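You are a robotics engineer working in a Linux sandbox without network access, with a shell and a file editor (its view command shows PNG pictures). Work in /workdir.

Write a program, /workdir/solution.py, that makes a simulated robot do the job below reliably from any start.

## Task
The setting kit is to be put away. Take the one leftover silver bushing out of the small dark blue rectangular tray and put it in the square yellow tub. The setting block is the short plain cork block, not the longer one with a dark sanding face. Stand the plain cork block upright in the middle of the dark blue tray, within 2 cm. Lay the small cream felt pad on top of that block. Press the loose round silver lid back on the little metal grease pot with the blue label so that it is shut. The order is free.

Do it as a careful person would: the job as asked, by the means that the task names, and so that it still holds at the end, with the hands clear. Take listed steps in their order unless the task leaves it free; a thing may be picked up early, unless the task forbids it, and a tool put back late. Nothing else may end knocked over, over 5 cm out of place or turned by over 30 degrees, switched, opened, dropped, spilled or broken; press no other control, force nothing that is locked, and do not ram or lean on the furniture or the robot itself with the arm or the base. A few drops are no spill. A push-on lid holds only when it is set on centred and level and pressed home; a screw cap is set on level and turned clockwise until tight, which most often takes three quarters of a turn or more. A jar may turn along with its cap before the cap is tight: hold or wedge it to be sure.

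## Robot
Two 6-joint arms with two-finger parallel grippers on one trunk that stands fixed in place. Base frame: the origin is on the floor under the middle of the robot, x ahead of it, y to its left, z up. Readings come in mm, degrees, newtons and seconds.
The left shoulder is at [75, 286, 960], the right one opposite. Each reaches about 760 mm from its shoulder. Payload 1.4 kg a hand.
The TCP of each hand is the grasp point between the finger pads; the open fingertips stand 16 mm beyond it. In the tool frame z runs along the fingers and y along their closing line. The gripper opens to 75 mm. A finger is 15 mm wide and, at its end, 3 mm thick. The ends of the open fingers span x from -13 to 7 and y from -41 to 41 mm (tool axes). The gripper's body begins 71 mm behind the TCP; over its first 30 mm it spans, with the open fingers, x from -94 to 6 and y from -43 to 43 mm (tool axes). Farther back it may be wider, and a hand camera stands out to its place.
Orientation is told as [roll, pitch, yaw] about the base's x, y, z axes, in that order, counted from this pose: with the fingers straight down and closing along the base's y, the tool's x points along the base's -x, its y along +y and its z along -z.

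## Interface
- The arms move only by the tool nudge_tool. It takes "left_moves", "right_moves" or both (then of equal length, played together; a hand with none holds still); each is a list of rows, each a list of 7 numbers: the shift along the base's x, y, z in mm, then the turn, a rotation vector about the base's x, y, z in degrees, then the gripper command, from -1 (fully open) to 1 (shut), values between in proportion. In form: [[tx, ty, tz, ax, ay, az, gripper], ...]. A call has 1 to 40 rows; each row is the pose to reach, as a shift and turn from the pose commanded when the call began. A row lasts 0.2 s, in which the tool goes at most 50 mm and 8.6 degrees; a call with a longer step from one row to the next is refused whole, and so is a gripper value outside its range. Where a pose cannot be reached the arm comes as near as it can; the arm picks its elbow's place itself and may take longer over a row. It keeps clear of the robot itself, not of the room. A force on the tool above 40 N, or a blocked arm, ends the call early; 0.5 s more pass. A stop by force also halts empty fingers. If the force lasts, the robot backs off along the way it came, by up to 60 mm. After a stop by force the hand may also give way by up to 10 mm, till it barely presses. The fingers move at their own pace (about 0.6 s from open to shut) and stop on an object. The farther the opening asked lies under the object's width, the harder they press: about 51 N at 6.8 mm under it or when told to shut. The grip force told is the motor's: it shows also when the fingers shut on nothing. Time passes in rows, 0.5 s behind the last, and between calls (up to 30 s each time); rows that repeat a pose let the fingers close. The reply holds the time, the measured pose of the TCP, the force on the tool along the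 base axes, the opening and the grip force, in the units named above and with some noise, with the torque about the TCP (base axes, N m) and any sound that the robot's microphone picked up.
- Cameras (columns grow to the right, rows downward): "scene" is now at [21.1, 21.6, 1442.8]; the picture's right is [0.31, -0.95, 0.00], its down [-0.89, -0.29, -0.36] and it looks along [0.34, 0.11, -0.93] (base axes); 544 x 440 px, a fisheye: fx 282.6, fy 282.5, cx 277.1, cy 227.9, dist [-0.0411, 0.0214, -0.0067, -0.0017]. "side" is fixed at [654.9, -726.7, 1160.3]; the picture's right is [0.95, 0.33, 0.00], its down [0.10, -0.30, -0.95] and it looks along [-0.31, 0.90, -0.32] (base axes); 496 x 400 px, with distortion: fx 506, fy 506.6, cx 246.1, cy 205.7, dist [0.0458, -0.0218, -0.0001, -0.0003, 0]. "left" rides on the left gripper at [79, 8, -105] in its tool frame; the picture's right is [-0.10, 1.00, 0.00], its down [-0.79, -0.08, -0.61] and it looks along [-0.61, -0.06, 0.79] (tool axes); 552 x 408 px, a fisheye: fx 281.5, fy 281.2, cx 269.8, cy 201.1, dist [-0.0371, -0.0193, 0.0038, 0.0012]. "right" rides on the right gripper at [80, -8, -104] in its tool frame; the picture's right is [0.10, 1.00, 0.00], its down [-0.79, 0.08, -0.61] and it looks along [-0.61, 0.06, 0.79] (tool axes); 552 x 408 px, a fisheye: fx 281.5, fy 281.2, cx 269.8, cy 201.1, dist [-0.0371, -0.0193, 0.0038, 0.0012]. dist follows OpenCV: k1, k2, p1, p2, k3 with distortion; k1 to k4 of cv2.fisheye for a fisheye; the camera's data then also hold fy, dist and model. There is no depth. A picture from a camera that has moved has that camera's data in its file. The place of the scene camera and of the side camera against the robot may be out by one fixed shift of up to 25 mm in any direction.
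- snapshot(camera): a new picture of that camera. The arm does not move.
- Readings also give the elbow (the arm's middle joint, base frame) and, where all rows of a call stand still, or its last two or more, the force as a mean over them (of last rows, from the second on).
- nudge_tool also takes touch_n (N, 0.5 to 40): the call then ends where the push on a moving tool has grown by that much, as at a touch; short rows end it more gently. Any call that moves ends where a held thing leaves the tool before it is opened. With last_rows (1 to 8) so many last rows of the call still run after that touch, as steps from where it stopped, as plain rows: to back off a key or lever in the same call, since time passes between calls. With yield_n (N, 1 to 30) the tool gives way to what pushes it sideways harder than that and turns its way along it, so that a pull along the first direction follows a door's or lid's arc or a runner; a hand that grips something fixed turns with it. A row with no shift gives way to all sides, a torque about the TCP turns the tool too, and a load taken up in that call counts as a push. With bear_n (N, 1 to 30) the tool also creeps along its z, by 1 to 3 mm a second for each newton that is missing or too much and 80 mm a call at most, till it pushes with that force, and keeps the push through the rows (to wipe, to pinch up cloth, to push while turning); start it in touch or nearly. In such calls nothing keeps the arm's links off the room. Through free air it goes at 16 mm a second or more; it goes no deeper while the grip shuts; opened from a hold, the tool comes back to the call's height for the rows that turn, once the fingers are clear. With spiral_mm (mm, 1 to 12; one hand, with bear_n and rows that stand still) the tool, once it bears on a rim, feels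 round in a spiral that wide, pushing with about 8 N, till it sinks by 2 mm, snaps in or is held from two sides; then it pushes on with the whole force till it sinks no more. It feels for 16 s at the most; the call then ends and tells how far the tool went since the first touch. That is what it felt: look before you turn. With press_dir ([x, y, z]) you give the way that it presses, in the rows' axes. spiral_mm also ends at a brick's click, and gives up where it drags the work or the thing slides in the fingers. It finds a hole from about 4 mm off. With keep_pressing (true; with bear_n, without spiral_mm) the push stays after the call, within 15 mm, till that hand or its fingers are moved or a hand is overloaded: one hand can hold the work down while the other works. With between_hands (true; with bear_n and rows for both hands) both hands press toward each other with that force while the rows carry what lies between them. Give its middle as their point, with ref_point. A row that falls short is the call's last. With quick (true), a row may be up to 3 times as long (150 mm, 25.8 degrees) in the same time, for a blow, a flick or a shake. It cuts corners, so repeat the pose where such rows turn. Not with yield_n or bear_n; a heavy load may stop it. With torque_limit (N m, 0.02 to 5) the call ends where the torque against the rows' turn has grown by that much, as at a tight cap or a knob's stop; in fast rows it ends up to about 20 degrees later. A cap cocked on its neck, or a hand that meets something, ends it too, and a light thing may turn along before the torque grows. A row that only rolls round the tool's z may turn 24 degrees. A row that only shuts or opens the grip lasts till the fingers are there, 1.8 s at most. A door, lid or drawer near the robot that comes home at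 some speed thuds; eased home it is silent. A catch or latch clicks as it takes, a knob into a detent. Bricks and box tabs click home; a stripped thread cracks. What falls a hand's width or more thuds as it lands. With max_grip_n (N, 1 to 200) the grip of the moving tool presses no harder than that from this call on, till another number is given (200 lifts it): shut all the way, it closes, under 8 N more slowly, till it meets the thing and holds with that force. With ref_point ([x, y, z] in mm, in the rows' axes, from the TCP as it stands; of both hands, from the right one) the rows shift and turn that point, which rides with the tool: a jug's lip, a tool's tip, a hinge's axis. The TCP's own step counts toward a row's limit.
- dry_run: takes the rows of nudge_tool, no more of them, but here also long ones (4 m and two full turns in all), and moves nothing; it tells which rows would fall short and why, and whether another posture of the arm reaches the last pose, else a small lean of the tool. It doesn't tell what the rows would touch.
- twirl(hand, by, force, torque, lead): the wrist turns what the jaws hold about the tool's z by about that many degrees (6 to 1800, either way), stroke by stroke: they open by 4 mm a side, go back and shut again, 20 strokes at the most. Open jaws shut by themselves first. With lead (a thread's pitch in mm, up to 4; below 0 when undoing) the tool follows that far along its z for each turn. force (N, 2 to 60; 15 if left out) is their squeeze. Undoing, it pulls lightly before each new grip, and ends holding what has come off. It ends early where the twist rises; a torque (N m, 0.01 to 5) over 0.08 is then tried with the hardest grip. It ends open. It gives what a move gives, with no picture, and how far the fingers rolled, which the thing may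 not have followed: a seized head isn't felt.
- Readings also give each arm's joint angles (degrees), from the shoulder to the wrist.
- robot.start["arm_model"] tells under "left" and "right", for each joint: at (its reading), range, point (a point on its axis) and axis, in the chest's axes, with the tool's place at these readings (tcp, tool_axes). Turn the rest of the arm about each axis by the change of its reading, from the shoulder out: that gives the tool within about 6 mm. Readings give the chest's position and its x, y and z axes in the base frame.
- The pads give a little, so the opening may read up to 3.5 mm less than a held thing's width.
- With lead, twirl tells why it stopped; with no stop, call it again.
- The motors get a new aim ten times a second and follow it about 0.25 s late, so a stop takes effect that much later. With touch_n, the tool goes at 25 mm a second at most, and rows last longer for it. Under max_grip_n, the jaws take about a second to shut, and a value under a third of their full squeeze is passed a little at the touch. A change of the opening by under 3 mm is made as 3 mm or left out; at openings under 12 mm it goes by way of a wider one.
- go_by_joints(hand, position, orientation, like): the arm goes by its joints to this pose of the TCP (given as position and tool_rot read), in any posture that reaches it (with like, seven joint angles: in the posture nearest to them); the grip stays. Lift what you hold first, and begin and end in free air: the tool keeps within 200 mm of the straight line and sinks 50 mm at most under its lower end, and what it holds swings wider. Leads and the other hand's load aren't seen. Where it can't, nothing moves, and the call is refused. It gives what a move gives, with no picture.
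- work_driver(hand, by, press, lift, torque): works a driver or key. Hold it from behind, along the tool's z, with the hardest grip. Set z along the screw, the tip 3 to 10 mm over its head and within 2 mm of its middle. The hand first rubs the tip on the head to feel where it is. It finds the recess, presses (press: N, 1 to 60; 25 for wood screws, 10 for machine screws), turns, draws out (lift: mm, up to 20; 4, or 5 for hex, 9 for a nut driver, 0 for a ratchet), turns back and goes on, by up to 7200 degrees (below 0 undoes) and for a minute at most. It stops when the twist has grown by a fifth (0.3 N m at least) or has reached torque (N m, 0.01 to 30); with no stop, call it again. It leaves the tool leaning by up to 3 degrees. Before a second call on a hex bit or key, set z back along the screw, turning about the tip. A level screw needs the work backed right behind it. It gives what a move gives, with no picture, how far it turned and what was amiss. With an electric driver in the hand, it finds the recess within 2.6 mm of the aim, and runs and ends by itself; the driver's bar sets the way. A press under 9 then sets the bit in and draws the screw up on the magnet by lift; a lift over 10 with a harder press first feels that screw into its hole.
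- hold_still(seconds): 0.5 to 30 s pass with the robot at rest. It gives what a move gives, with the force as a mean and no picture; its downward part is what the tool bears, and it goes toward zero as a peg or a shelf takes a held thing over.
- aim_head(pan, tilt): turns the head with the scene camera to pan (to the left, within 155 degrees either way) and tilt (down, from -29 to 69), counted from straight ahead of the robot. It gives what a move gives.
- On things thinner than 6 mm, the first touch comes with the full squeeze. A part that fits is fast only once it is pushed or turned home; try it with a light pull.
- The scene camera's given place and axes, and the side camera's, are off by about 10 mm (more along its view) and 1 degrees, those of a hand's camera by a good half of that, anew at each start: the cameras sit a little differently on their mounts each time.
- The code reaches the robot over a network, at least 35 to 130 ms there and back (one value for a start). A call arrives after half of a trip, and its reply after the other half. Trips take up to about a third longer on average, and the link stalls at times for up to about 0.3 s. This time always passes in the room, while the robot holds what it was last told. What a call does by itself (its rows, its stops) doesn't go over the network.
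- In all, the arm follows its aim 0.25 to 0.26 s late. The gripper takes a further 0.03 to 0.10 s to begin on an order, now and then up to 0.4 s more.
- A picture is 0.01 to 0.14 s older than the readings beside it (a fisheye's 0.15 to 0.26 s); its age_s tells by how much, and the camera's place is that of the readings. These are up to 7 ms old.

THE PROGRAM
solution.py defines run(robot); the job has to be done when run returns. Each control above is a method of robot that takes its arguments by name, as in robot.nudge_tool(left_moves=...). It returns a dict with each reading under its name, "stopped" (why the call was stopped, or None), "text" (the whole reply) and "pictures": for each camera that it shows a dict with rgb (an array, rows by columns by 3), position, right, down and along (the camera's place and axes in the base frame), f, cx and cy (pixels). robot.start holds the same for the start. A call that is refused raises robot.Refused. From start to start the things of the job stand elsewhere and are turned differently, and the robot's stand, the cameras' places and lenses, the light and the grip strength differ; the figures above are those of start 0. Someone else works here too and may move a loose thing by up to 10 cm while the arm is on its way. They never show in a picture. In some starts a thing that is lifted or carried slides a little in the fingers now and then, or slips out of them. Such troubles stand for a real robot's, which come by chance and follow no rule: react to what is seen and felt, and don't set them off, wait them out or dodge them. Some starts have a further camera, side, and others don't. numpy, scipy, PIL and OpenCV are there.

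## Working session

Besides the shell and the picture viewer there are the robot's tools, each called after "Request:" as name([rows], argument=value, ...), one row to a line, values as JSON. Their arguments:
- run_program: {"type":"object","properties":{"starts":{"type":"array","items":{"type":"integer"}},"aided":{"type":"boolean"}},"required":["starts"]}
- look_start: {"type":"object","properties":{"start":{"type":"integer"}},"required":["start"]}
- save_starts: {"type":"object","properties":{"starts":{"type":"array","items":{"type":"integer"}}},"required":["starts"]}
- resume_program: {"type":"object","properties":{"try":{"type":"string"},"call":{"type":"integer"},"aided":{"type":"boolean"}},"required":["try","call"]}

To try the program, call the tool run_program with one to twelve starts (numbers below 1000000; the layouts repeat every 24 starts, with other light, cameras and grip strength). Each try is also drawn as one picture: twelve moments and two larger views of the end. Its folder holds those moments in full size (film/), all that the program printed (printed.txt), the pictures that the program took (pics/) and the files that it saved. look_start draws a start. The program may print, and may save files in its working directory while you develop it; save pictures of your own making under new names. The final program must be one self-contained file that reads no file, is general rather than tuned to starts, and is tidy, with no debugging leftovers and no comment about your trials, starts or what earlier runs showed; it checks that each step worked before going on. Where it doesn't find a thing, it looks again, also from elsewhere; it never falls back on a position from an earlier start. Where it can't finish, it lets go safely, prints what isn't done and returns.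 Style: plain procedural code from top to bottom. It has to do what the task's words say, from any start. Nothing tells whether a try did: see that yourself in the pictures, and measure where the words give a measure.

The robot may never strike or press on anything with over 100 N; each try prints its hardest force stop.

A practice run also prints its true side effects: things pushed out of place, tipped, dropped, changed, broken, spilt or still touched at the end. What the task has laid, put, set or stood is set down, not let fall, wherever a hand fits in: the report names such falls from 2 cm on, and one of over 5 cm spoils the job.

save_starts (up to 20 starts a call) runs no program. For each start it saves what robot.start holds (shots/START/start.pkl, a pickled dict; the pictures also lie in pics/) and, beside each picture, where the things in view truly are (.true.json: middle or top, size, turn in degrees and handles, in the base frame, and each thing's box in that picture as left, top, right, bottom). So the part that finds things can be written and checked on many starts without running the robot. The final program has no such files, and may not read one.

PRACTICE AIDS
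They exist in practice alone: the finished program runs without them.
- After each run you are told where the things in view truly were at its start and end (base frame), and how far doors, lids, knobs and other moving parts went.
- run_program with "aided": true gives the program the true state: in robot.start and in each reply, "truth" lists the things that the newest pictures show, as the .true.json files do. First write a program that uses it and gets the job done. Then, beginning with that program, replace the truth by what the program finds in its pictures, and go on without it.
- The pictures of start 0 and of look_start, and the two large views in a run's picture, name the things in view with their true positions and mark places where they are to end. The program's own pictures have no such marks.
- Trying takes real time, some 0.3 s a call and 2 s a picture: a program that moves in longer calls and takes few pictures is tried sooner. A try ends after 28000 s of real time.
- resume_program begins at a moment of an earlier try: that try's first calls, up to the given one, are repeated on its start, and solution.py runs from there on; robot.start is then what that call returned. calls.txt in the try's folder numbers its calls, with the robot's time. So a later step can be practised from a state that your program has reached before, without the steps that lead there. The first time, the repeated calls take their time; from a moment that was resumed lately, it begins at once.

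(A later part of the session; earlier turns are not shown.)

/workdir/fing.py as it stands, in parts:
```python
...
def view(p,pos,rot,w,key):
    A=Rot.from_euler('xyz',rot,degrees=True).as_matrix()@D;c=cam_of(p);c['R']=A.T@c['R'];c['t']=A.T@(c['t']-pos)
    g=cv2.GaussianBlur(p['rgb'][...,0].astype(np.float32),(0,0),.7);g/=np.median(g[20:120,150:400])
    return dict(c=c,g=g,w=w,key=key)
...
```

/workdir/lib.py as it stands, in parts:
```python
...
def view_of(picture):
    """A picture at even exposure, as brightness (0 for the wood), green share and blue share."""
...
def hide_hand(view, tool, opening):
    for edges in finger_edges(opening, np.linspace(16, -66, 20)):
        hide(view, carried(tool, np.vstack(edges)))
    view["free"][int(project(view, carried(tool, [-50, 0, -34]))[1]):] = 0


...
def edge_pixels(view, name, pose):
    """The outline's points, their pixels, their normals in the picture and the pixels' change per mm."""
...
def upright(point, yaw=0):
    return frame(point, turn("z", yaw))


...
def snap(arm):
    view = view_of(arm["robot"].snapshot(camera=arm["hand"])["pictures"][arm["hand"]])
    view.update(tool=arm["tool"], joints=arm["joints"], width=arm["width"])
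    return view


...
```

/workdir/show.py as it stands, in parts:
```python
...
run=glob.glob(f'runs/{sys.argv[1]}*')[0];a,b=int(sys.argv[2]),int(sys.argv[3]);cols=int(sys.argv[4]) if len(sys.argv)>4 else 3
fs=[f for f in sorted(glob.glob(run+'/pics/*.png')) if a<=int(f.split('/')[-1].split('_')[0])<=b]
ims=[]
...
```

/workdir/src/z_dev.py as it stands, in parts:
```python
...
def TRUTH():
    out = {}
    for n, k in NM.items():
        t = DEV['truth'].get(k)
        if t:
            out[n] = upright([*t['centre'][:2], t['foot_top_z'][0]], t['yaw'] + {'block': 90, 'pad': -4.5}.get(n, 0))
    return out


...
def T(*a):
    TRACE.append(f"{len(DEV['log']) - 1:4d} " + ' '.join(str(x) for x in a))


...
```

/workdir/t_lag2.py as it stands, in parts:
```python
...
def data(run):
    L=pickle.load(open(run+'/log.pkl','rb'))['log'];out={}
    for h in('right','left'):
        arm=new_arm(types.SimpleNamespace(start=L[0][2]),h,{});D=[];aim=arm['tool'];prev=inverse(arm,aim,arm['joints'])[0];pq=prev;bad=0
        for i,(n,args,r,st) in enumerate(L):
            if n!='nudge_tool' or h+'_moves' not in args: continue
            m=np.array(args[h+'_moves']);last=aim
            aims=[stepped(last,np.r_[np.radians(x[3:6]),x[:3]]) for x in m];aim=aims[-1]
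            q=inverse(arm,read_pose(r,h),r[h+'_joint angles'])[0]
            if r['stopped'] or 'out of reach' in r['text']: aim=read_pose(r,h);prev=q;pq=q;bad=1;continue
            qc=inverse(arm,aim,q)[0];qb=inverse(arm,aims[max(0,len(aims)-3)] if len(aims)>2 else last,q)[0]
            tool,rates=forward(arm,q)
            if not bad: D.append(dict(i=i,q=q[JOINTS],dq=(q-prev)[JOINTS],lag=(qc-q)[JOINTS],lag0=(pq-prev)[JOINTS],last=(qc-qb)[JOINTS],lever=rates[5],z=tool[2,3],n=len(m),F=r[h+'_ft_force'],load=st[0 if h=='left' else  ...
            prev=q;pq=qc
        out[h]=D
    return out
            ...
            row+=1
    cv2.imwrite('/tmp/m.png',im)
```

Request:
run_program(starts=[3,12,4,5,7,8,9,10], aided=true)

```text
start 3: the program ran to its end; ended at 264 s after 150 calls; force stops 0; side effects: none; picture: runs/010_start3/film.png
truly, at the start (base frame, mm): tuner bushing middle [473.0, -27.0, 775.0], turned -24.0 degrees; parts tub middle [621.0, -272.0, 795.0], turned 179.0 degrees; plain cork block middle [479.0, -281.0, 782.0], turned 175.0 degrees; bit tray middle [485.0, -30.0, 769.0], turned -86.0 degrees; felt pad middle [568.0, -153.0, 762.0], turned -158.0 degrees; grease pot middle [426.0, 56.0, 776.0], turned 150.0 degrees; lid middle [470.0, 180.0, 765.0], turned -90.0 degrees
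truly, at the end (base frame, mm): tuner bushing middle [619.0, -274.0, 769.0], turned -88.0 degrees; parts tub middle [621.0, -272.0, 795.0], turned 179.0 degrees; plain cork block middle [484.0, -31.0, 790.0], turned -177.0 degrees; bit tray middle [485.0, -30.0, 769.0], turned -86.0 degrees; felt pad middle [568.0, -153.0, 762.0], turned -158.0 degrees; grease pot middle [427.0, 54.0, 776.0], turned 150.0 degrees; guitar pick middle [633.0, 384.0, 761.0], turned -40.0 degrees; lid middle [427.0, 54.0, 792.0], turned -106.0 degrees; guitar pick middle [631.0, 258.0, 761.0], turned 60.0 degrees; sanding block middle [670.0, -380.0, 773.0], turned -20.0 degrees; guitar pick middle [659.0, 328.0, 761.0], turned 10.0 degrees
take failed pad 95; take failed pad 102; take failed pad 110; take failed pad 117; calls 151 pictures 44 cpu 14 snap 1

start 12: the program ran to its end; ended at 291 s after 158 calls; force stops 0; side effects: none; picture: runs/010_start12/film.png
truly, at the start (base frame, mm): tuner bushing middle [488.0, 22.0, 775.0], turned 105.0 degrees; parts tub middle [640.0, -116.0, 795.0], turned 164.0 degrees; plain cork block middle [421.0, -203.0, 782.0], turned 150.0 degrees; bit tray middle [483.0, 34.0, 769.0], turned 43.0 degrees; felt pad middle [505.0, -130.0, 762.0], turned -45.0 degrees; grease pot middle [363.0, 128.0, 776.0], turned 32.0 degrees; lid middle [470.0, 230.0, 765.0], turned -90.0 degrees
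truly, at the end (base frame, mm): tuner bushing middle [652.0, -137.0, 769.0], turned -167.0 degrees; parts tub middle [640.0, -116.0, 795.0], turned 164.0 degrees; plain cork block middle [483.0, 33.0, 790.0], turned 133.0 degrees; bit tray middle [483.0, 34.0, 769.0], turned 43.0 degrees; felt pad middle [481.0, 34.0, 815.0], turned 49.0 degrees; grease pot middle [362.0, 128.0, 776.0], turned 32.0 degrees; lid middle [362.0, 128.0, 792.0], turned -103.0 degrees; guitar pick middle [633.0, 434.0, 761.0], turned -40.0 degrees; guitar pick middle [631.0, 308.0, 761.0], turned 60.0 degrees; guitar pick middle [659.0, 378.0, 761.0], turned 10.0 degrees; guitar pick middle [648.0, 491.0, 761.0], turned -90.0 degrees; cross screwdriver middle [650.0, -560.0, 775.0], turned -82.0 degrees; sanding block middle [670.0, -330.0, 773.0], turned -20.0 degrees
take failed block 65; take failed pad 95; calls 159 pictures 47 cpu 19 snap 1

start 4: the program ran to its end; ended at 280 s after 146 calls; force stops 0; side effects: none; picture: runs/010_start4/film.png
truly, at the start (base frame, mm): tuner bushing middle [387.0, 100.0, 775.0], turned -132.0 degrees; parts tub middle [643.0, -153.0, 795.0], turned -163.0 degrees; plain cork block middle [468.0, -261.0, 782.0], turned 54.0 degrees; bit tray middle [380.0, 89.0, 769.0], turned 166.0 degrees; felt pad middle [465.0, -100.0, 762.0], turned -74.0 degrees; grease pot middle [462.0, 97.0, 776.0], turned -176.0 degrees; lid middle [470.0, 230.0, 765.0], turned -90.0 degrees; guitar pick middle [633.0, 434.0, 761.0], turned -40.0 degrees
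truly, at the end (base frame, mm): tuner bushing middle [661.0, -157.0, 769.0], turned -156.0 degrees; parts tub middle [643.0, -153.0, 795.0], turned -163.0 degrees; plain cork block middle [378.0, 89.0, 790.0], turned 86.0 degrees; bit tray middle [380.0, 89.0, 769.0], turned 166.0 degrees; felt pad middle [378.0, 88.0, 815.0], turned 180.0 degrees; grease pot middle [461.0, 98.0, 776.0], turned -176.0 degrees; lid middle [461.0, 98.0, 792.0], turned -102.0 degrees; guitar pick middle [633.0, 434.0, 761.0], turned -40.0 degrees; guitar pick middle [631.0, 308.0, 761.0], turned 60.0 degrees; guitar pick middle [659.0, 378.0, 761.0], turned 10.0 degrees; guitar pick middle [648.0, 491.0, 761.0], turned -90.0 degrees; cross screwdriver middle [650.0, -560.0, 775.0], turned -82.0 degrees; sanding block middle [670.0, -330.0, 773.0], turned -20.0 degrees
truly, parts that move: amp volume knob turns from 0 (shut) to 300 (open) degrees: 0 at the start, 0 to 0 on the way, 0 at the end
put failed pad 98; calls 147 pictures 45 cpu 15 snap 1

start 5: the program ran to its end; ended at 284 s after 154 calls; force stops 0; side effects: none; picture: runs/010_start5/film.png
truly, at the start (base frame, mm): tuner bushing middle [456.0, -10.0, 775.0], turned 142.0 degrees; parts tub middle [576.0, -235.0, 795.0], turned 99.0 degrees; plain cork block middle [337.0, -206.0, 782.0], turned 31.0 degrees; bit tray middle [445.0, -4.0, 769.0], turned 80.0 degrees; felt pad middle [476.0, -313.0, 762.0], turned -136.0 degrees; grease pot middle [415.0, 122.0, 776.0], turned 82.0 degrees; lid middle [420.0, 180.0, 765.0], turned -90.0 degrees; guitar pick middle [581.0, 258.0, 761.0], turned 60.0 degrees; guitar pick middle [583.0, 384.0, 761.0], turned -40.0 degrees; guitar pick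 middle [609.0, 328.0, 761.0], turned 10.0 degrees; sanding block middle [620.0, -380.0, 773.0], turned -20.0 degrees; guitar pick middle [598.0, 441.0, 761.0], turned -90.0 degrees
truly, at the end (base frame, mm): tuner bushing middle [578.0, -235.0, 771.0], turned 162.0 degrees; parts tub middle [576.0, -235.0, 795.0], turned 99.0 degrees; plain cork block middle [445.0, -4.0, 790.0], turned 170.0 degrees; bit tray middle [445.0, -4.0, 769.0], turned 80.0 degrees; felt pad middle [446.0, -4.0, 815.0], turned -94.0 degrees; grease pot middle [416.0, 124.0, 776.0], turned 82.0 degrees; lid middle [416.0, 124.0, 792.0], turned -143.0 degrees; guitar pick middle [583.0, 384.0, 761.0], turned -40.0 degrees; guitar pick middle [598.0, 441.0, 761.0], turned -90.0 degrees; guitar pick middle [581.0, 258.0, 761.0], turned 60.0 degrees; sanding block middle [620.0, -380.0, 773.0], turned -20.0 degrees; guitar pick middle [609.0, 328.0, 761.0], turned 10.0 degrees; cross screwdriver middle [600.0, -610.0, 775.0], turned -82.0 degrees; guitar jack plug middle [680.0, 378.0, 767.0], turned 177.0 degrees
take failed block 60; calls 155 pictures 45 cpu 15 snap 1

start 7: the program ran to its end; ended at 257 s after 146 calls; force stops 0; side effects: none; picture: runs/010_start7/film.png
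truly, at the start (base frame, mm): tuner bushing middle [357.0, -53.0, 775.0], turned 164.0 degrees; parts tub middle [568.0, -84.0, 795.0], turned -87.0 degrees; plain cork block middle [502.0, -297.0, 782.0], turned -140.0 degrees; bit tray middle [344.0, -52.0, 769.0], turned 102.0 degrees; felt pad middle [539.0, -158.0, 762.0], turned 32.0 degrees; grease pot middle [398.0, 41.0, 776.0], turned 61.0 degrees; lid middle [470.0, 230.0, 765.0], turned -90.0 degrees; guitar pick middle [631.0, 308.0, 761.0], turned 60.0 degrees; guitar pick middle [633.0, 434.0, 761.0], turned -40.0 degrees; sanding block middle [670.0, -330.0, 773.0], turned -20.0 degrees; guitar pick middle [659.0, 378.0, 761.0], turned 10.0 degrees
truly, at the end (base frame, mm): tuner bushing middle [556.0, -80.0, 769.0], turned -88.0 degrees; parts tub middle [568.0, -84.0, 795.0], turned -87.0 degrees; plain cork block middle [343.0, -52.0, 790.0], turned 2.0 degrees; bit tray middle [344.0, -52.0, 769.0], turned 102.0 degrees; felt pad middle [539.0, -158.0, 762.0], turned 32.0 degrees; grease pot middle [398.0, 41.0, 776.0], turned 61.0 degrees; guitar pick middle [633.0, 434.0, 761.0], turned -40.0 degrees; guitar pick middle [631.0, 308.0, 761.0], turned 60.0 degrees; lid middle [398.0, 41.0, 792.0], turned -119.0 degrees; guitar pick middle [648.0, 491.0, 761.0], turned -90.0 degrees; guitar pick middle [659.0, 378.0, 761.0], turned 10.0 degrees; cross screwdriver middle [650.0, -560.0, 775.0], turned -82.0 degrees; sanding block middle [670.0, -330.0, 773.0], turned -20.0 degrees
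take failed pad 91; take failed pad 99; take failed pad 105; take failed pad 111; calls 147 pictures 44 cpu 15 snap 1

start 8: the program ran to its end; ended at 252 s after 143 calls; force stops 0; side effects: none; picture: runs/010_start8/film.png
truly, at the start (base frame, mm): tuner bushing middle [332.0, 53.0, 775.0], turned 15.0 degrees; parts tub middle [545.0, -139.0, 795.0], turned 3.0 degrees; plain cork block middle [390.0, -344.0, 782.0], turned -67.0 degrees; bit tray middle [343.0, 58.0, 769.0], turned -47.0 degrees; felt pad middle [509.0, -294.0, 762.0], turned -146.0 degrees; grease pot middle [501.0, 2.0, 776.0], turned 54.0 degrees; lid middle [420.0, 180.0, 765.0], turned -90.0 degrees
truly, at the end (base frame, mm): tuner bushing middle [542.0, -140.0, 771.0], turned -23.0 degrees; parts tub middle [545.0, -139.0, 795.0], turned 3.0 degrees; plain cork block middle [390.0, -344.0, 782.0], turned -67.0 degrees; bit tray middle [343.0, 58.0, 769.0], turned -47.0 degrees; felt pad middle [391.0, -345.0, 807.0], turned -153.0 degrees; grease pot middle [501.0, 2.0, 776.0], turned 54.0 degrees; sanding block middle [620.0, -380.0, 773.0], turned -20.0 degrees; cross screwdriver middle [600.0, -610.0, 775.0], turned -82.0 degrees; guitar jack plug middle [680.0, 378.0, 767.0], turned 177.0 degrees
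take failed block 64; take failed block 69; take failed block 74; take failed block 79; calls 144 pictures 44 cpu 17 snap 1

start 9: the program ran to its end; ended at 251 s after 138 calls; force stops 0; side effects: none; picture: runs/010_start9/film.png
truly, at the start (base frame, mm): tuner bushing middle [421.0, -89.0, 775.0], turned 18.0 degrees; parts tub middle [589.0, -197.0, 795.0], turned -160.0 degrees; plain cork block middle [401.0, -308.0, 782.0], turned 25.0 degrees; bit tray middle [432.0, -83.0, 769.0], turned -44.0 degrees; felt pad middle [483.0, -246.0, 762.0], turned 97.0 degrees; grease pot middle [489.0, 129.0, 776.0], turned 95.0 degrees; lid middle [420.0, 180.0, 765.0], turned -90.0 degrees
truly, at the end (base frame, mm): tuner bushing middle [595.0, -195.0, 771.0], turned -9.0 degrees; parts tub middle [589.0, -197.0, 795.0], turned -160.0 degrees; plain cork block middle [401.0, -308.0, 782.0], turned 25.0 degrees; bit tray middle [432.0, -83.0, 769.0], turned -44.0 degrees; felt pad middle [400.0, -305.0, 807.0], turned -60.0 degrees; grease pot middle [489.0, 129.0, 776.0], turned 94.0 degrees; guitar pick middle [583.0, 384.0, 761.0], turned -40.0 degrees; guitar pick middle [598.0, 441.0, 761.0], turned -90.0 degrees; lid middle [489.0, 129.0, 792.0], turned -102.0 degrees; guitar pick middle [581.0, 258.0, 761.0], turned 60.0 degrees; guitar pick middle [609.0, 328.0, 761.0], turned 10.0 degrees; sanding block middle [620.0, -380.0, 773.0], turned -20.0 degrees; cross screwdriver middle [600.0, -610.0, 775.0], turned -82.0 degrees; guitar jack plug middle [680.0, 378.0, 767.0], turned 177.0 degrees
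take failed block 58; take failed block 60; take failed block 62; take failed block 64; calls 139 pictures 40 cpu 17 snap 1

start 10: the program ran to its end; ended at 306 s after 161 calls; force stops 0; side effects: none; picture: runs/010_start10/film.png
truly, at the start (base frame, mm): tuner bushing middle [299.0, -43.0, 775.0], turned 76.0 degrees; parts tub middle [571.0, -137.0, 795.0], turned 88.0 degrees; plain cork block middle [298.0, -129.0, 782.0], turned -159.0 degrees; bit tray middle [300.0, -30.0, 769.0], turned 14.0 degrees; felt pad middle [466.0, -216.0, 762.0], turned 77.0 degrees; grease pot middle [363.0, 52.0, 776.0], turned -154.0 degrees; lid middle [420.0, 180.0, 765.0], turned -90.0 degrees
truly, at the end (base frame, mm): tuner bushing middle [572.0, -138.0, 771.0], turned -31.0 degrees; parts tub middle [571.0, -137.0, 795.0], turned 88.0 degrees; plain cork block middle [301.0, -29.0, 790.0], turned -84.0 degrees; bit tray middle [300.0, -30.0, 769.0], turned 14.0 degrees; felt pad middle [296.0, -27.0, 815.0], turned 11.0 degrees; grease pot middle [363.0, 52.0, 776.0], turned -154.0 degrees; guitar pick middle [583.0, 384.0, 761.0], turned -40.0 degrees; guitar pick middle [581.0, 258.0, 761.0], turned 60.0 degrees; guitar pick middle [609.0, 328.0, 761.0], turned 10.0 degrees; sanding block middle [620.0, -380.0, 773.0], turned -20.0 degrees; lid middle [363.0, 52.0, 792.0], turned -109.0 degrees; cross screwdriver middle [600.0, -610.0, 775.0], turned -82.0 degrees; guitar jack plug middle [680.0, 378.0, 767.0], turned 177.0 degrees
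truly, parts that move: guitar bass knob turns from 0 (shut) to 300 (open) degrees: 300 at the start, 300 to 300 on the way, 300 at the end
calls 162 pictures 44 cpu 16 snap 1
```

```bash
cd /workdir && cut -c1-200 runs/010_start3/trace.txt | sed -n '1,140p' | awk '$1>=26'
```

```text
  26 TAKE bushing right
  28    reach (4.0,) [470. -29. 851.] calls 1 err [ 0.2 -0.3 -0.  -0.3  0.6  1.9] F [0.5 0.4 1.6] w 35.0 
  29    look ['bushing', 'lid', 'pad', 'pot', 'tray', 'tub'] 
  30    reach (2,) [468. -30. 808.] calls 1 err [-0.1  0.1  0.1 -0.3  0.4 -1.6] F [-0.1  0.3  1.1] w 35.0 
  31    look ['bushing', 'lid', 'pad', 'pot', 'tray', 'tub'] 
  34    reach (2, 8) [468. -30. 803.] calls 3 err [ 0.1 -0.1 -0.   0.6  0.4 -1.8] F [ 0.1  0.7 -1.4] w 35.0 
  35    reach (1.0, 6, 4) [468. -30. 791.] calls 1 err [-0.   0.1 -0.1  0.1 -0.3  0.7] F [-1.  -1.1  1.6] w 35.0 
  36    grip 0 w 6.4 err [-0.1  0.2 -0.1 -0.3 -0.3 -0.8] 
  37    load [  0.  -13.6   0.   -5.1  -0.    3.1] support 0.99 shown 0.39 miss 0.27
  37    look ['lid', 'pad', 'pot', 'tray', 'tub'] 
  38    reach (8, 12) [468. -30. 821.] calls 1 err [-0.2  0.4  0.1 -1.2 -0.3 -4.4] F [ 0.5 -0.8 -2.1] w 6.4 
  39    load [-0.  -4.3  0.   0.9 -0.4 -2.4] support 0.98 shown 0.41 miss 0.24
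  39    look ['lid', 'pad', 'pot', 'tray', 'tub'] 
  39 PUT bushing
  40    reach (10,) [467. -30. 887.] calls 1 err [-0.  -0.  -0.2  1.8 -0.3 -1.4] F [ 0.3  0.8 -2.2] w 6.4 
  42    reach (4.0,) [ 613. -278.  884.] calls 1 err [-0.2  0.4  0.1 -0.9 -1.4 -1.7] F [-1.3  0.6  1. ] w 6.4 
  43    load [ 0.   1.5 -0.  -2.3 -0.1  4.1] support 0.77 shown 0.44 miss 0.24
  43    look ['pad', 'sanding block', 'tub'] {'tub': array([-2.7,  1. , -0. ])}
  48    reach (2, 12) [ 614. -275.  859.] calls 5 err [ 0.1  0.   0.   0.6  0.8 -0.2] F [-4.8 -0.7 -2.3] w 6.4 
  49    load [-0.   2.4  0.   0.8 -0.4 -0.1] support 1.00 shown 0.44 miss 0.24
  49    look ['pad', 'sanding block', 'tub'] 
  50    reach (3, 8, 3) [ 619. -275.  824.] calls 1 err [-0.2  0.7 -0.1 -2.1  0.3 -1.6] F [-5.1 -0.8  1.5] w 6.4 
  51    reach (3, 8, 3) [ 621. -275.  809.] calls 1 err [-0.   0.6  0.1 -1.4  0.2 -1.5] F [-2.9  0.7  1.1] w 6.4 
  52    load [-0.  -0.8  0.  -5.3 -0.  -0.4] support 0.02 shown 0.29 miss 0.47
  52    look ['pad', 'sanding block', 'tub'] 
  53    grip 14 w 14.3 err [-0.   0.2  0.1 -0.1  0.5 -1.7] 
  54    reach (8, 15, 3) [ 611. -275.  872.] calls 1 err [ 0.   0.5 -0.   1.  -0.3 -4.7] F [-0.6  0.6 -2. ] w 14.3 
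  55    look ['pad', 'sanding block', 'tub'] 
  55 TAKE block right
  56    reach (10,) [ 612. -275.  882.] calls 1 err [ 0.1 -0.2  0.2  1.7  0.6  3.7] F [13.6  1.   0.6] w 70.6 
  58    reach (4.0,) [ 476. -283.  859.] calls 1 err [ 0.1  0.7 -0.  -0.7  0.1  0.6] F [ 0.2 -0.1  1.6] w 70.6 
  59    look ['block', 'pad', 'tray', 'tub'] 
  60    reach (2,) [ 475. -284.  831.] calls 1 err [-0.2  0.4  0.3  0.1  0.3  0.9] F [-0.6 -0.4  2.2] w 70.6 
  61    look ['block', 'tray', 'tub'] 
  62    reach (2, 8) [ 475. -284.  826.] calls 1 err [ 0.   0.4 -0.1 -0.6  0.1 -1.4] F [-1.2 -0.4  1.8] w 70.6 
  66    reach (1.0, 6, 4) [ 475. -284.  799.] calls 4 err [ 0.   0.2 -0.1 -0.6 -0.6 -0.5] F [-0.6 -0.1 -0.9] w 70.6 
  67    grip 0 w 49.3 err [-0.   0.   0.   0.4 -0.2 -0.4] 
  68    load [-0.  -0.9  0.   0.1 -0.3 -1.3] support 0.98 shown 0.61 miss 0.24
  68    look ['tray'] 
  69    reach (8, 12) [ 475. -284.  828.] calls 1 err [ 0.   0.2 -0.   0.   0.6 -2.5] F [-1.8  0.  -2.2] w 49.3 
  70    load [-0.1 -0.8  0.  -0.1 -0.1 -0.7] support 0.86 shown 0.62 miss 0.24
  70    look ['tray', 'tub'] 
  70 PUT block
  71    reach (10,) [ 475. -284.  902.] calls 1 err [-0.   0.2 -0.1 -0.8 -0.4 -3.1] F [ 0.4  0.3 -2.8] w 49.3 
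  74    reach (4.0,) [481. -33. 846.] calls 2 err [ 0.1 -0.1  0.1 -0.6  0.1 -1.6] F [-1.7 -0.7  0.8] w 49.3 
  75    load [-0.1  5.7  0.1  2.8 -0.3 -2.6] support 0.99 shown 0.61 miss 0.23
  75    look ['lid', 'pad', 'pot', 'tray', 'tub'] 
  79    reach (2, 12) [481. -34. 821.] calls 4 err [-0.1  0.2  0.   0.4 -0.5 -1.8] F [ 4.4  2.5 -0.7] w 49.3 
  80    load [-0.1 -9.9  0.  -0.1 -0.5 -2.6] support 1.00 shown 0.65 miss 0.22
  80    look ['lid', 'pad', 'pot', 'tray', 'tub'] 
  81    reach (1.5, 6, 3) [481. -34. 805.] calls 1 err [-0.2  0.4  0.1 -0.1  0.2  0.6] F [ 0.3 -0.2  2.4] w 49.3 
  82    press 4 err [-0.2  0.3  0.1  0.  -0.2  0.1] F [-2.7 -1.7  2.8] 
  83    press 1 err [-0.1  0.2  0.1  0.4 -0.2  0.7] F [-1.2 -0.8  1.1] 
  84    load [-0.1 -4.5  0.   1.4 -0.5 -5.2] support 0.86 shown 0.60 miss 0.64
  84    look ['lid', 'pad', 'pot', 'tray', 'tub'] 
  85    grip 71 w 71.3 err [-0.1  0.2  0.1  0.5 -0.2  0.7] 
  86    reach (8, 15, 3) [481. -34. 871.] calls 1 err [-0.4  0.6 -0.1  0.8  0.1 -4.3] F [-0.8  0.4 -1.9] w 71.3 
  87    look ['block', 'lid', 'pad', 'pot', 'tray', 'tub'] 
  87 TAKE pad right
  88    reach (10,) [482. -34. 882.] calls 1 err [ 0.  -0.  -0.   0.4  0.   1.2] F [-1.  -1.2 -1.3] w 58.3 
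  91    reach (4.0,) [ 565. -157.  837.] calls 2 err [ 0.2  0.1 -0.  -0.5 -0.5 -2.5] F [-3.6  0.1  0.7] w 58.3 
  92    look ['block', 'pad', 'sanding block', 'tray', 'tub'] {'sanding block': array([-1.4, -4.6,  0. ])}
  93    reach (2,) [ 565. -157.  790.] calls 1 err [ 0.1  0.  -0.   0.4  0.1 -0.8] F [-0.6  0.1  1.6] w 58.3 
  94    look ['block', 'sanding block', 'tray', 'tub'] 
  94 TAKE pad right
  95    reach (10,) [ 565. -157.  882.] calls 1 err [-0.   0.2 -0.1  0.8 -0.6 -3.2] F [-0.2  0.1 -2.6] w 58.3 
  98    reach (4.0,) [ 565. -157.  837.] calls 2 err [ 0.  -0.  -0.1 -0.9 -0.3 -3.4] F [1.8 0.8 2.1] w 58.3 
  99    look ['block', 'pad', 'sanding block', 'tray', 'tub'] 
 100    reach (2,) [ 565. -157.  790.] calls 1 err [-0.1  0.3 -0.1 -0.1  0.9  1.3] F [ 0.  -0.5  1.2] w 58.3 
 101    look ['block', 'sanding block', 'tray', 'tub'] 
 101 TAKE pad right
 102    reach (10,) [ 565. -157.  882.] calls 1 err [ 0.   0.3  0.   1.2 -0.  -4.5] F [ 0.5  0.2 -2.5] w 58.3 
 106    reach (4.0,) [ 565. -157.  837.] calls 3 err [ 0.1 -0.   0.2 -0.2  0.6  0.9] F [-2.5 -1.1 -0.8] w 58.3 
 107    look ['block', 'pad', 'sanding block', 'tray', 'tub'] 
 108    reach (2,) [ 565. -158.  790.] calls 1 err [ 0.1  0.1  0.2  0.7  0.2 -0. ] F [-1.7 -1.   1.9] w 58.3 
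 109    look ['block', 'sanding block', 'tray', 'tub'] 
 109 TAKE pad right
 110    reach (10,) [ 566. -157.  882.] calls 1 err [-0.1  0.2 -0.2  1.1  1.2 -1.1] F [-2.  -1.  -1.1] w 58.3 
 113    reach (4.0,) [ 565. -158.  837.] calls 2 err [-0.1 -0.4  0.2  0.5  0.4  0.4] F [-1.4  0.1  1.6] w 58.3 
 114    look ['block', 'pad', 'sanding block', 'tray', 'tub'] 
 115    reach (2,) [ 565. -158.  790.] calls 1 err [-0.1  0.1 -0.1 -0.5 -0.5 -0.9] F [-1.7 -0.1  1.6] w 58.3 
 116    look ['block', 'sanding block', 'tray', 'tub'] 
 117    reach (10,) [ 564. -158.  882.] calls 1 err [-0.2  0.6 -0.1  0.7 -0.2 -4. ] F [-0.3 -0.9 -2.1] w 58.3 
 118 TAKE lid left
 120    reach (4.0,) [469. 179. 838.] calls 1 err [-0.1  0.   0.1  0.3  0.6  1.1] F [-0.6  1.6  1.2] w 59.0 
 121    look ['block', 'lid', 'pot', 'tray'] {'pot': array([-1. ,  2.9, -0. ]), 'lid': array([-0.1,  2.4, -0. ]), 'tray': array([-1.7,  4.8, -0. ]), 'block': array([-1.6,  5.9, -0. ])}
 122    reach (2,) [469. 181. 795.] calls 1 err [ 0.3 -0.2 -0.1  0.2  0.6  0.9] F [ 0.  -0.2  1.7] w 59.0 
 123    look ['block', 'lid', 'pot', 'tray'] {'block': array([ 1.2, -2. ,  0. ])}
 124    reach (2, 8) [470. 180. 790.] calls 1 err [ 0.1  0.5 -0.1 -0.7  0.2 -1. ] F [-0.5 -0.4  2.4] w 59.0 
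 125    reach (1.0, 6, 4) [470. 180. 778.] calls 1 err [ 0.   0.3  0.2 -0.5 -0.  -0.3] F [-0.4 -0.1  2.2] w 59.0 
 126    grip 0 w 37.0 err [ 0.   0.2  0.1 -0.2  0.4 -0.3] 
 127    load [ 0.  -3.  -0.  -4.5  0.3  5.2] support 0.90 shown 0.81 miss 0.27
 127    look ['block', 'pot', 'tray'] {'block': array([ 1.1, -2.4,  0. ])}
 128    reach (8, 12) [469. 180. 807.] calls 1 err [ 0.2  0.8 -0.1 -0.9  0.3 -4.5] F [ 0.9  0.7 -2.1] w 37.0 
 129    load [ 0.  -1.8 -0.  -3.2  0.3  3.8] support 0.95 shown 0.80 miss 0.22
 129    look ['block', 'pot', 'tray'] {'block': array([-1.2,  3.4, -0. ])}
 129 PUT lid
 130    reach (10,) [468. 181. 866.] calls 1 err [ 0.1  0.2  0.3  0.2  0.4 -1.4] F [-0.1  0.6 -2.3] w 37.0 
 132    reach (4.0,) [424.  58. 846.] calls 1 err [ 0.   0.   0.2 -0.8 -0.7  0.1] F [ 1.7 -0.3  1.4] w 37.0 
 133    load [ 0.  -4.2 -0.  -5.2 -0.   5.9] support 0.81 shown 0.82 miss 0.29
 133    look ['pot'] 
 134    reach (2, 12) [424.  58. 821.] calls 1 err [ 0.1  0.3  0.  -0.8  0.3 -1.1] F [-0.8 -0.3  1.2] w 37.0 
 135    load [ 0.  -2.9 -0.  -3.3  0.2  3.3] support 0.96 shown 0.80 miss 0.23
 135    look ['pot'] 
 138    reach (0.7, 4, 8) [424.  58. 812.] calls 3 err [ 0.2  0.1 -0.1 -0.2 -0.   0.4] F [-2.9  2.4  0.4] w 37.0 
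 140    reach (0.7, 3, 2) [424.  58. 807.] calls 2 err [-0.3 -0.1 -0.   0.5 -0.5  2.5] F [-1.1  0.3  3.1] w 37.0 
 141    press 3 err [ 0.1  0.  -0.  -0.5  0.6  2.4] F [-2.8  1.5  2.8] 
 142    press 6 err [-0.   0.1 -0.  -0.7  0.4  2. ] F [-0.4  0.3  5.1] 
 143    press 9 err [-0.2  0.1 -0.1 -0.4 -0.4  1.7] F [-1.2  0.9  8.1] 
 144    press 12 err [-0.5  0.1 -0.1  0.6 -2.2 -4. ] F [-3.3  2.1  9. ] ['heard: snap']
 145    press 1 err [-0.5  0.  -0.1  1.3 -2.9 -3.1] F [ 1.7 -0.9  2.3] 
 146    load [ 0.1 -2.  -0.  -2.6  0.1  2.6] support 0.98 shown 0.79 miss 0.24
 146    look [] 
 147    grip 59 w 59.0 err [-0.5  0.1 -0.1  0.3 -1.6 -4.4] 
 148    reach (8, 15, 3) [425.  57. 868.] calls 1 err [ 0.5  0.6 -0.  -0.2  1.2 -3.6] F [ 0.  -0.4 -2.9] w 59.0 
 149    look ['block', 'lid', 'pot', 'tray'] 
```

```bash
cd /workdir && for s in "8 58 70" "9 54 62" "7 84 92" "12 58 66" "12 88 96" "5 54 61" "4 92 99"; do set -- $s; echo == $1; awk -v a=$2 -v b=$3 '$1>=a&&$1<=b' runs/010_start$1/trace.txt | cut -c1-190; done
```

```text
== 8
  58    reach (4.0,) [ 387. -349.  859.] calls 1 err [-0.   0.1 -0.1 -1.   0.3  0.1] F [-0.2  0.8  1.3] w 52.7 
  59    look ['block', 'pad'] 
  62    reach (2,) [ 386. -348.  831.] calls 3 err [-0.  -0.2  0.  -0.2 -0.7  0. ] F [ 1.8 -0.3 -2.5] w 52.7 
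  63    look ['pad'] 
  63 TAKE block right
  64    reach (10,) [ 385. -349.  857.] calls 1 err [-0.  -0.  -0.   1.9  0.1  0.3] F [-0.2  0.3 -2.2] w 52.7 
  66    look ['block', 'pad'] 
  67    reach (2,) [ 386. -348.  831.] calls 1 err [ 0.1  0.   0.   0.2  0.3 -0.5] F [ 0.  -0.1  1.5] w 52.7 
  68    look ['pad'] 
  68 TAKE block right
  69    reach (10,) [ 386. -348.  857.] calls 1 err [-0.1  0.3  0.  -0.6 -0.  -0.3] F [ 0.5 -1.3 -1.9] w 52.7 
== 9
  54    reach (10,) [ 586. -195.  882.] calls 1 err [ 0.  -0.   0.   0.7  0.6 -0.1] F [-1.7 -0.5 -2.1] w 70.8 
  56    reach (4.0,) [ 403. -309.  859.] calls 1 err [-0.1  0.1  0.1 -0.1 -1.  -0.5] F [-1.8 -0.4  0.4] w 70.8 
  57    look ['pad', 'sanding block', 'tray', 'tub'] {'tray': array([ 2.4,  0.1, -0. ]), 'pad': array([ 2.9, -1.4, -0. ])}
  57 TAKE block right
  59    look ['pad', 'sanding block', 'tray', 'tub'] 
  59 TAKE block right
  61    look ['pad', 'sanding block', 'tray', 'tub'] 
  61 TAKE block right
== 7
  84    reach (10,) [345. -53. 882.] calls 1 err [-0.   0.2  0.  -0.  -0.1 -0.2] F [-0.4  0.4 -2.6] w 58.1 
  86    reach (4.0,) [ 531. -162.  836.] calls 1 err [-0.2 -0.1 -0.1 -0.5 -0.2  0.8] F [-0.4  0.5  1.4] w 58.1 
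  87    look ['pad', 'sanding block', 'tub'] 
  89    reach (2,) [ 529. -163.  789.] calls 2 err [-0.   0.3 -0.  -0.8 -0.2 -1.3] F [-0.5 -0.5 -1.8] w 58.1 
  90    look ['sanding block', 'tub'] {'tub': array([0.5, 3.3, 0. ]), 'sanding block': array([5.6, 1.3, 0. ])}
  90 TAKE pad right
  91    reach (10,) [ 529. -163.  881.] calls 1 err [-0.1  0.3 -0.1  2.1  0.1 -0.4] F [ 2.9  0.  -1.6] w 58.1 
== 12
  58    grip 14 w 14.6 err [-0.5  0.4 -0.  -0.9 -1.1 -1.4] 
  60    reach (8, 15, 3) [ 624. -103.  874.] calls 2 err [ 0.4 -0.7 -0.   1.8  1.1  4.4] F [6.8 3.9 0.3] w 14.6 
  61    look ['sanding block', 'tub'] {'tub': array([ 2.6,  0.2, -0. ])}
  61 TAKE block right
  63    reach (4.0,) [ 418. -202.  859.] calls 1 err [-0.3  0.2 -0.1 -1.2  0.1 -1.5] F [-0.2 -0.2  3.1] w 52.4 
  64    look ['pad', 'tray', 'tub'] 
  64 TAKE block right
  66    look ['block', 'pad', 'tray', 'tub'] {'block': array([-0.2,  2.2, -0. ])}
== 12
  88    reach (8, 15, 3) [476.  37. 867.] calls 1 err [-0.3  0.5 -0.1  0.5 -0.9 -3.8] F [ 0.2  0.3 -1.4] w 53.0 
  89    look ['block', 'bushing', 'lid', 'pot', 'tray', 'tub'] 
  89 TAKE pad right
  91    reach (4.0,) [ 501. -118.  837.] calls 1 err [-0.1  0.  -0.  -1.  -0.1 -0.7] F [0.5 0.6 1.3] w 58.1 
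  92    look ['pad', 'sanding block', 'tub'] 
  93    reach (2,) [ 501. -116.  790.] calls 1 err [ 0.3  0.3 -0.1 -0.1 -0.6 -0. ] F [0.3 1.1 1.3] w 58.1 
  94    look ['pad', 'sanding block'] {'pad': array([-51.6,  60.9,  -0. ])}
  94 TAKE pad right
  95    reach (10,) [ 501. -117.  865.] calls 1 err [-0.3  0.4  0.1  1.3  0.2 -3. ] F [ 1.2  0.1 -1.5] w 58.1 
== 5
  54    reach (8, 15, 3) [ 570. -235.  870.] calls 1 err [ 0.1  0.4  0.2  0.2  1.3 -4.2] F [-0.1  0.2 -2.3] w 13.7 
  55    look ['sanding block', 'tub'] 
  55 TAKE block right
  56    reach (10,) [ 570. -234.  882.] calls 1 err [-0.1 -0.4 -0.1  2.3 -0.3  2.8] F [9.4 1.  0.1] w 71.4 
  58    reach (4.0,) [ 334. -207.  859.] calls 1 err [-0.1  0.3  0.3 -1.  -0.7 -2.4] F [-0.9 -0.7  1.2] w 71.4 
  59    look ['block', 'pad'] {'block': array([ 95.4, -24.4,  -0. ])}
  59 TAKE block right
  61    look ['block', 'pad', 'sanding block', 'tub'] {'tub': array([-0.2, -2.3,  0. ])}
== 4
  92    load [-0.1 -3.  -0.2 -4.1 -1.2  4.7] support 1.00 shown 0.68 miss 0.38
  92    look ['tray'] 
  93    reach (8, 12) [ 469. -110.  808.] calls 1 err [-0.3  0.4 -0.  -0.9 -1.  -3.9] F [ 0.   0.7 -1.6] w 34.3 
  94    load [-0.1 -3.3 -0.2 -4.  -1.2  4.9] support 0.93 shown 0.68 miss 0.41
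  94    look ['block', 'tray'] {'block': array([ 5.1, -9.9,  0. ])}
  94 PUT pad
  95    reach (10,) [ 468. -111.  867.] calls 1 err [-0.2  0.4  0.1  0.2  0.8 -1.9] F [ 0.3  0.  -2.2] w 34.3 
  97    load [-0.1 -0.3 -0.1 -4.2 -1.2  3.4] support 0.43 shown 0.65 miss 0.36
  97    look ['block', 'lid', 'tray'] {'tray': array([ 1. , -2.2, -0. ]), 'block': array([-1.8, -7.4,  0. ])}
  97 PUT pad
  99    reach (4.0,) [374.  82. 871.] calls 1 err [ 0.7 -0.4 -0.1  0.8  1.2  3.5] F [4.  4.5 2.6] w 34.3 
```

```bash
cd /workdir && cat > ds.py <<'E'
import pickle,glob,json,types,os,numpy as np,cv2
from lib import *
np.set_printoptions(precision=2,suppress=True,linewidth=200)
NM={'tray':'bit tray','tub':'parts tub','block':'plain cork block','pad':'felt pad','pot':'grease pot','lid':'lid','bushing':'tuner bushing','sanding block':'sanding block'}
def tp(t,n): return upright([*t['centre'][:2],t['foot_top_z'][0]],t['yaw']+{'block':90,'pad':-4.5}.get(n,0))
def load(run,calls=None):
    """views of a run in order, with calibrated poses and the truth known at that time"""
    run=run if run.startswith('runs') else 'runs/'+run
    D=pickle.load(open(run+'/log.pkl','rb'));L=D['log']
    snaps=[i for i,l in enumerate(L) if l[0]=='snapshot']
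    fs=[f for f in sorted(glob.glob(run+'/pics/*.png')) if not f.split('/')[-1].startswith('000')]
    assert len(fs)==len(snaps),(len(fs),len(snaps))
    V={v['call']:(h,v) for h in D['views'] for v in D['views'][h]['views']};T={};out=[];age={}
    fmap=dict(zip(snaps,fs))
    for i,l in enumerate(L):
        for t in l[2].get('truth') or []: T[t['name']]=t;age[t['name']]=i
        if i in V and (calls is None or i in calls):
            h,v=V[i];pic=dict(l[2]['pictures'][h],rgb=cv2.imread(fmap[i])[...,::-1]);view=view_of(pic);mount=D['views'][h]['mount']
            view['bare']=view['free'].copy()
            hide_hand(view,view['pose']@np.linalg.inv(mount),v['width'])
            view.update(v,hand=h,mount=mount,rgb=pic['rgb'],run=run[5:],truth={n:tp(T[k],n) for n,k in NM.items() if k in T},raw={n:T[k] for n,k in NM.items() if k in T},fresh={n for n,k in NM.items() if age.get(k)==i})
            out.append(view)
    return out
def bright(rgb):
    g=np.percentile(rgb[...,0],80);return np.uint8(np.clip(rgb[...,::-1]*(190/g),0,255))
def draw(im,view,name,pose,col=(0,255,0),k=1):
    for p in edge_pixels(view,name,pose)[1]: cv2.circle(im,(int(round((p[0]+.5)*k-.5)),int(round((p[1]+.5)*k-.5))),1 if k>1 else 0,col,-1)
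def mont(ims,cols,path='/tmp/m.png'):
    ims=list(ims)
    while len(ims)%cols: ims.append(ims[0]*0)
    cv2.imwrite(path,np.vstack([np.hstack(ims[i:i+cols]) for i in range(0,len(ims),cols)]))
def label(im,s): return cv2.putText(im,s,(3,12),0,.42,(0,255,0))
E
export OMP_NUM_THREADS=1; python3 - <<'E'
from ds import *
ims=[]
for s,calls in((8,[59,63]),(9,[57]),(12,[64]),(3,[92,94]),(7,[90]),(4,[97]),(3,[127])):
    for v in load(f'010_start{s}',calls):
        ims.append(label(bright(v['rgb']).copy(),f"{s} {v['call']}"))
mont(ims,3)
E
```

```text
(no output)
```

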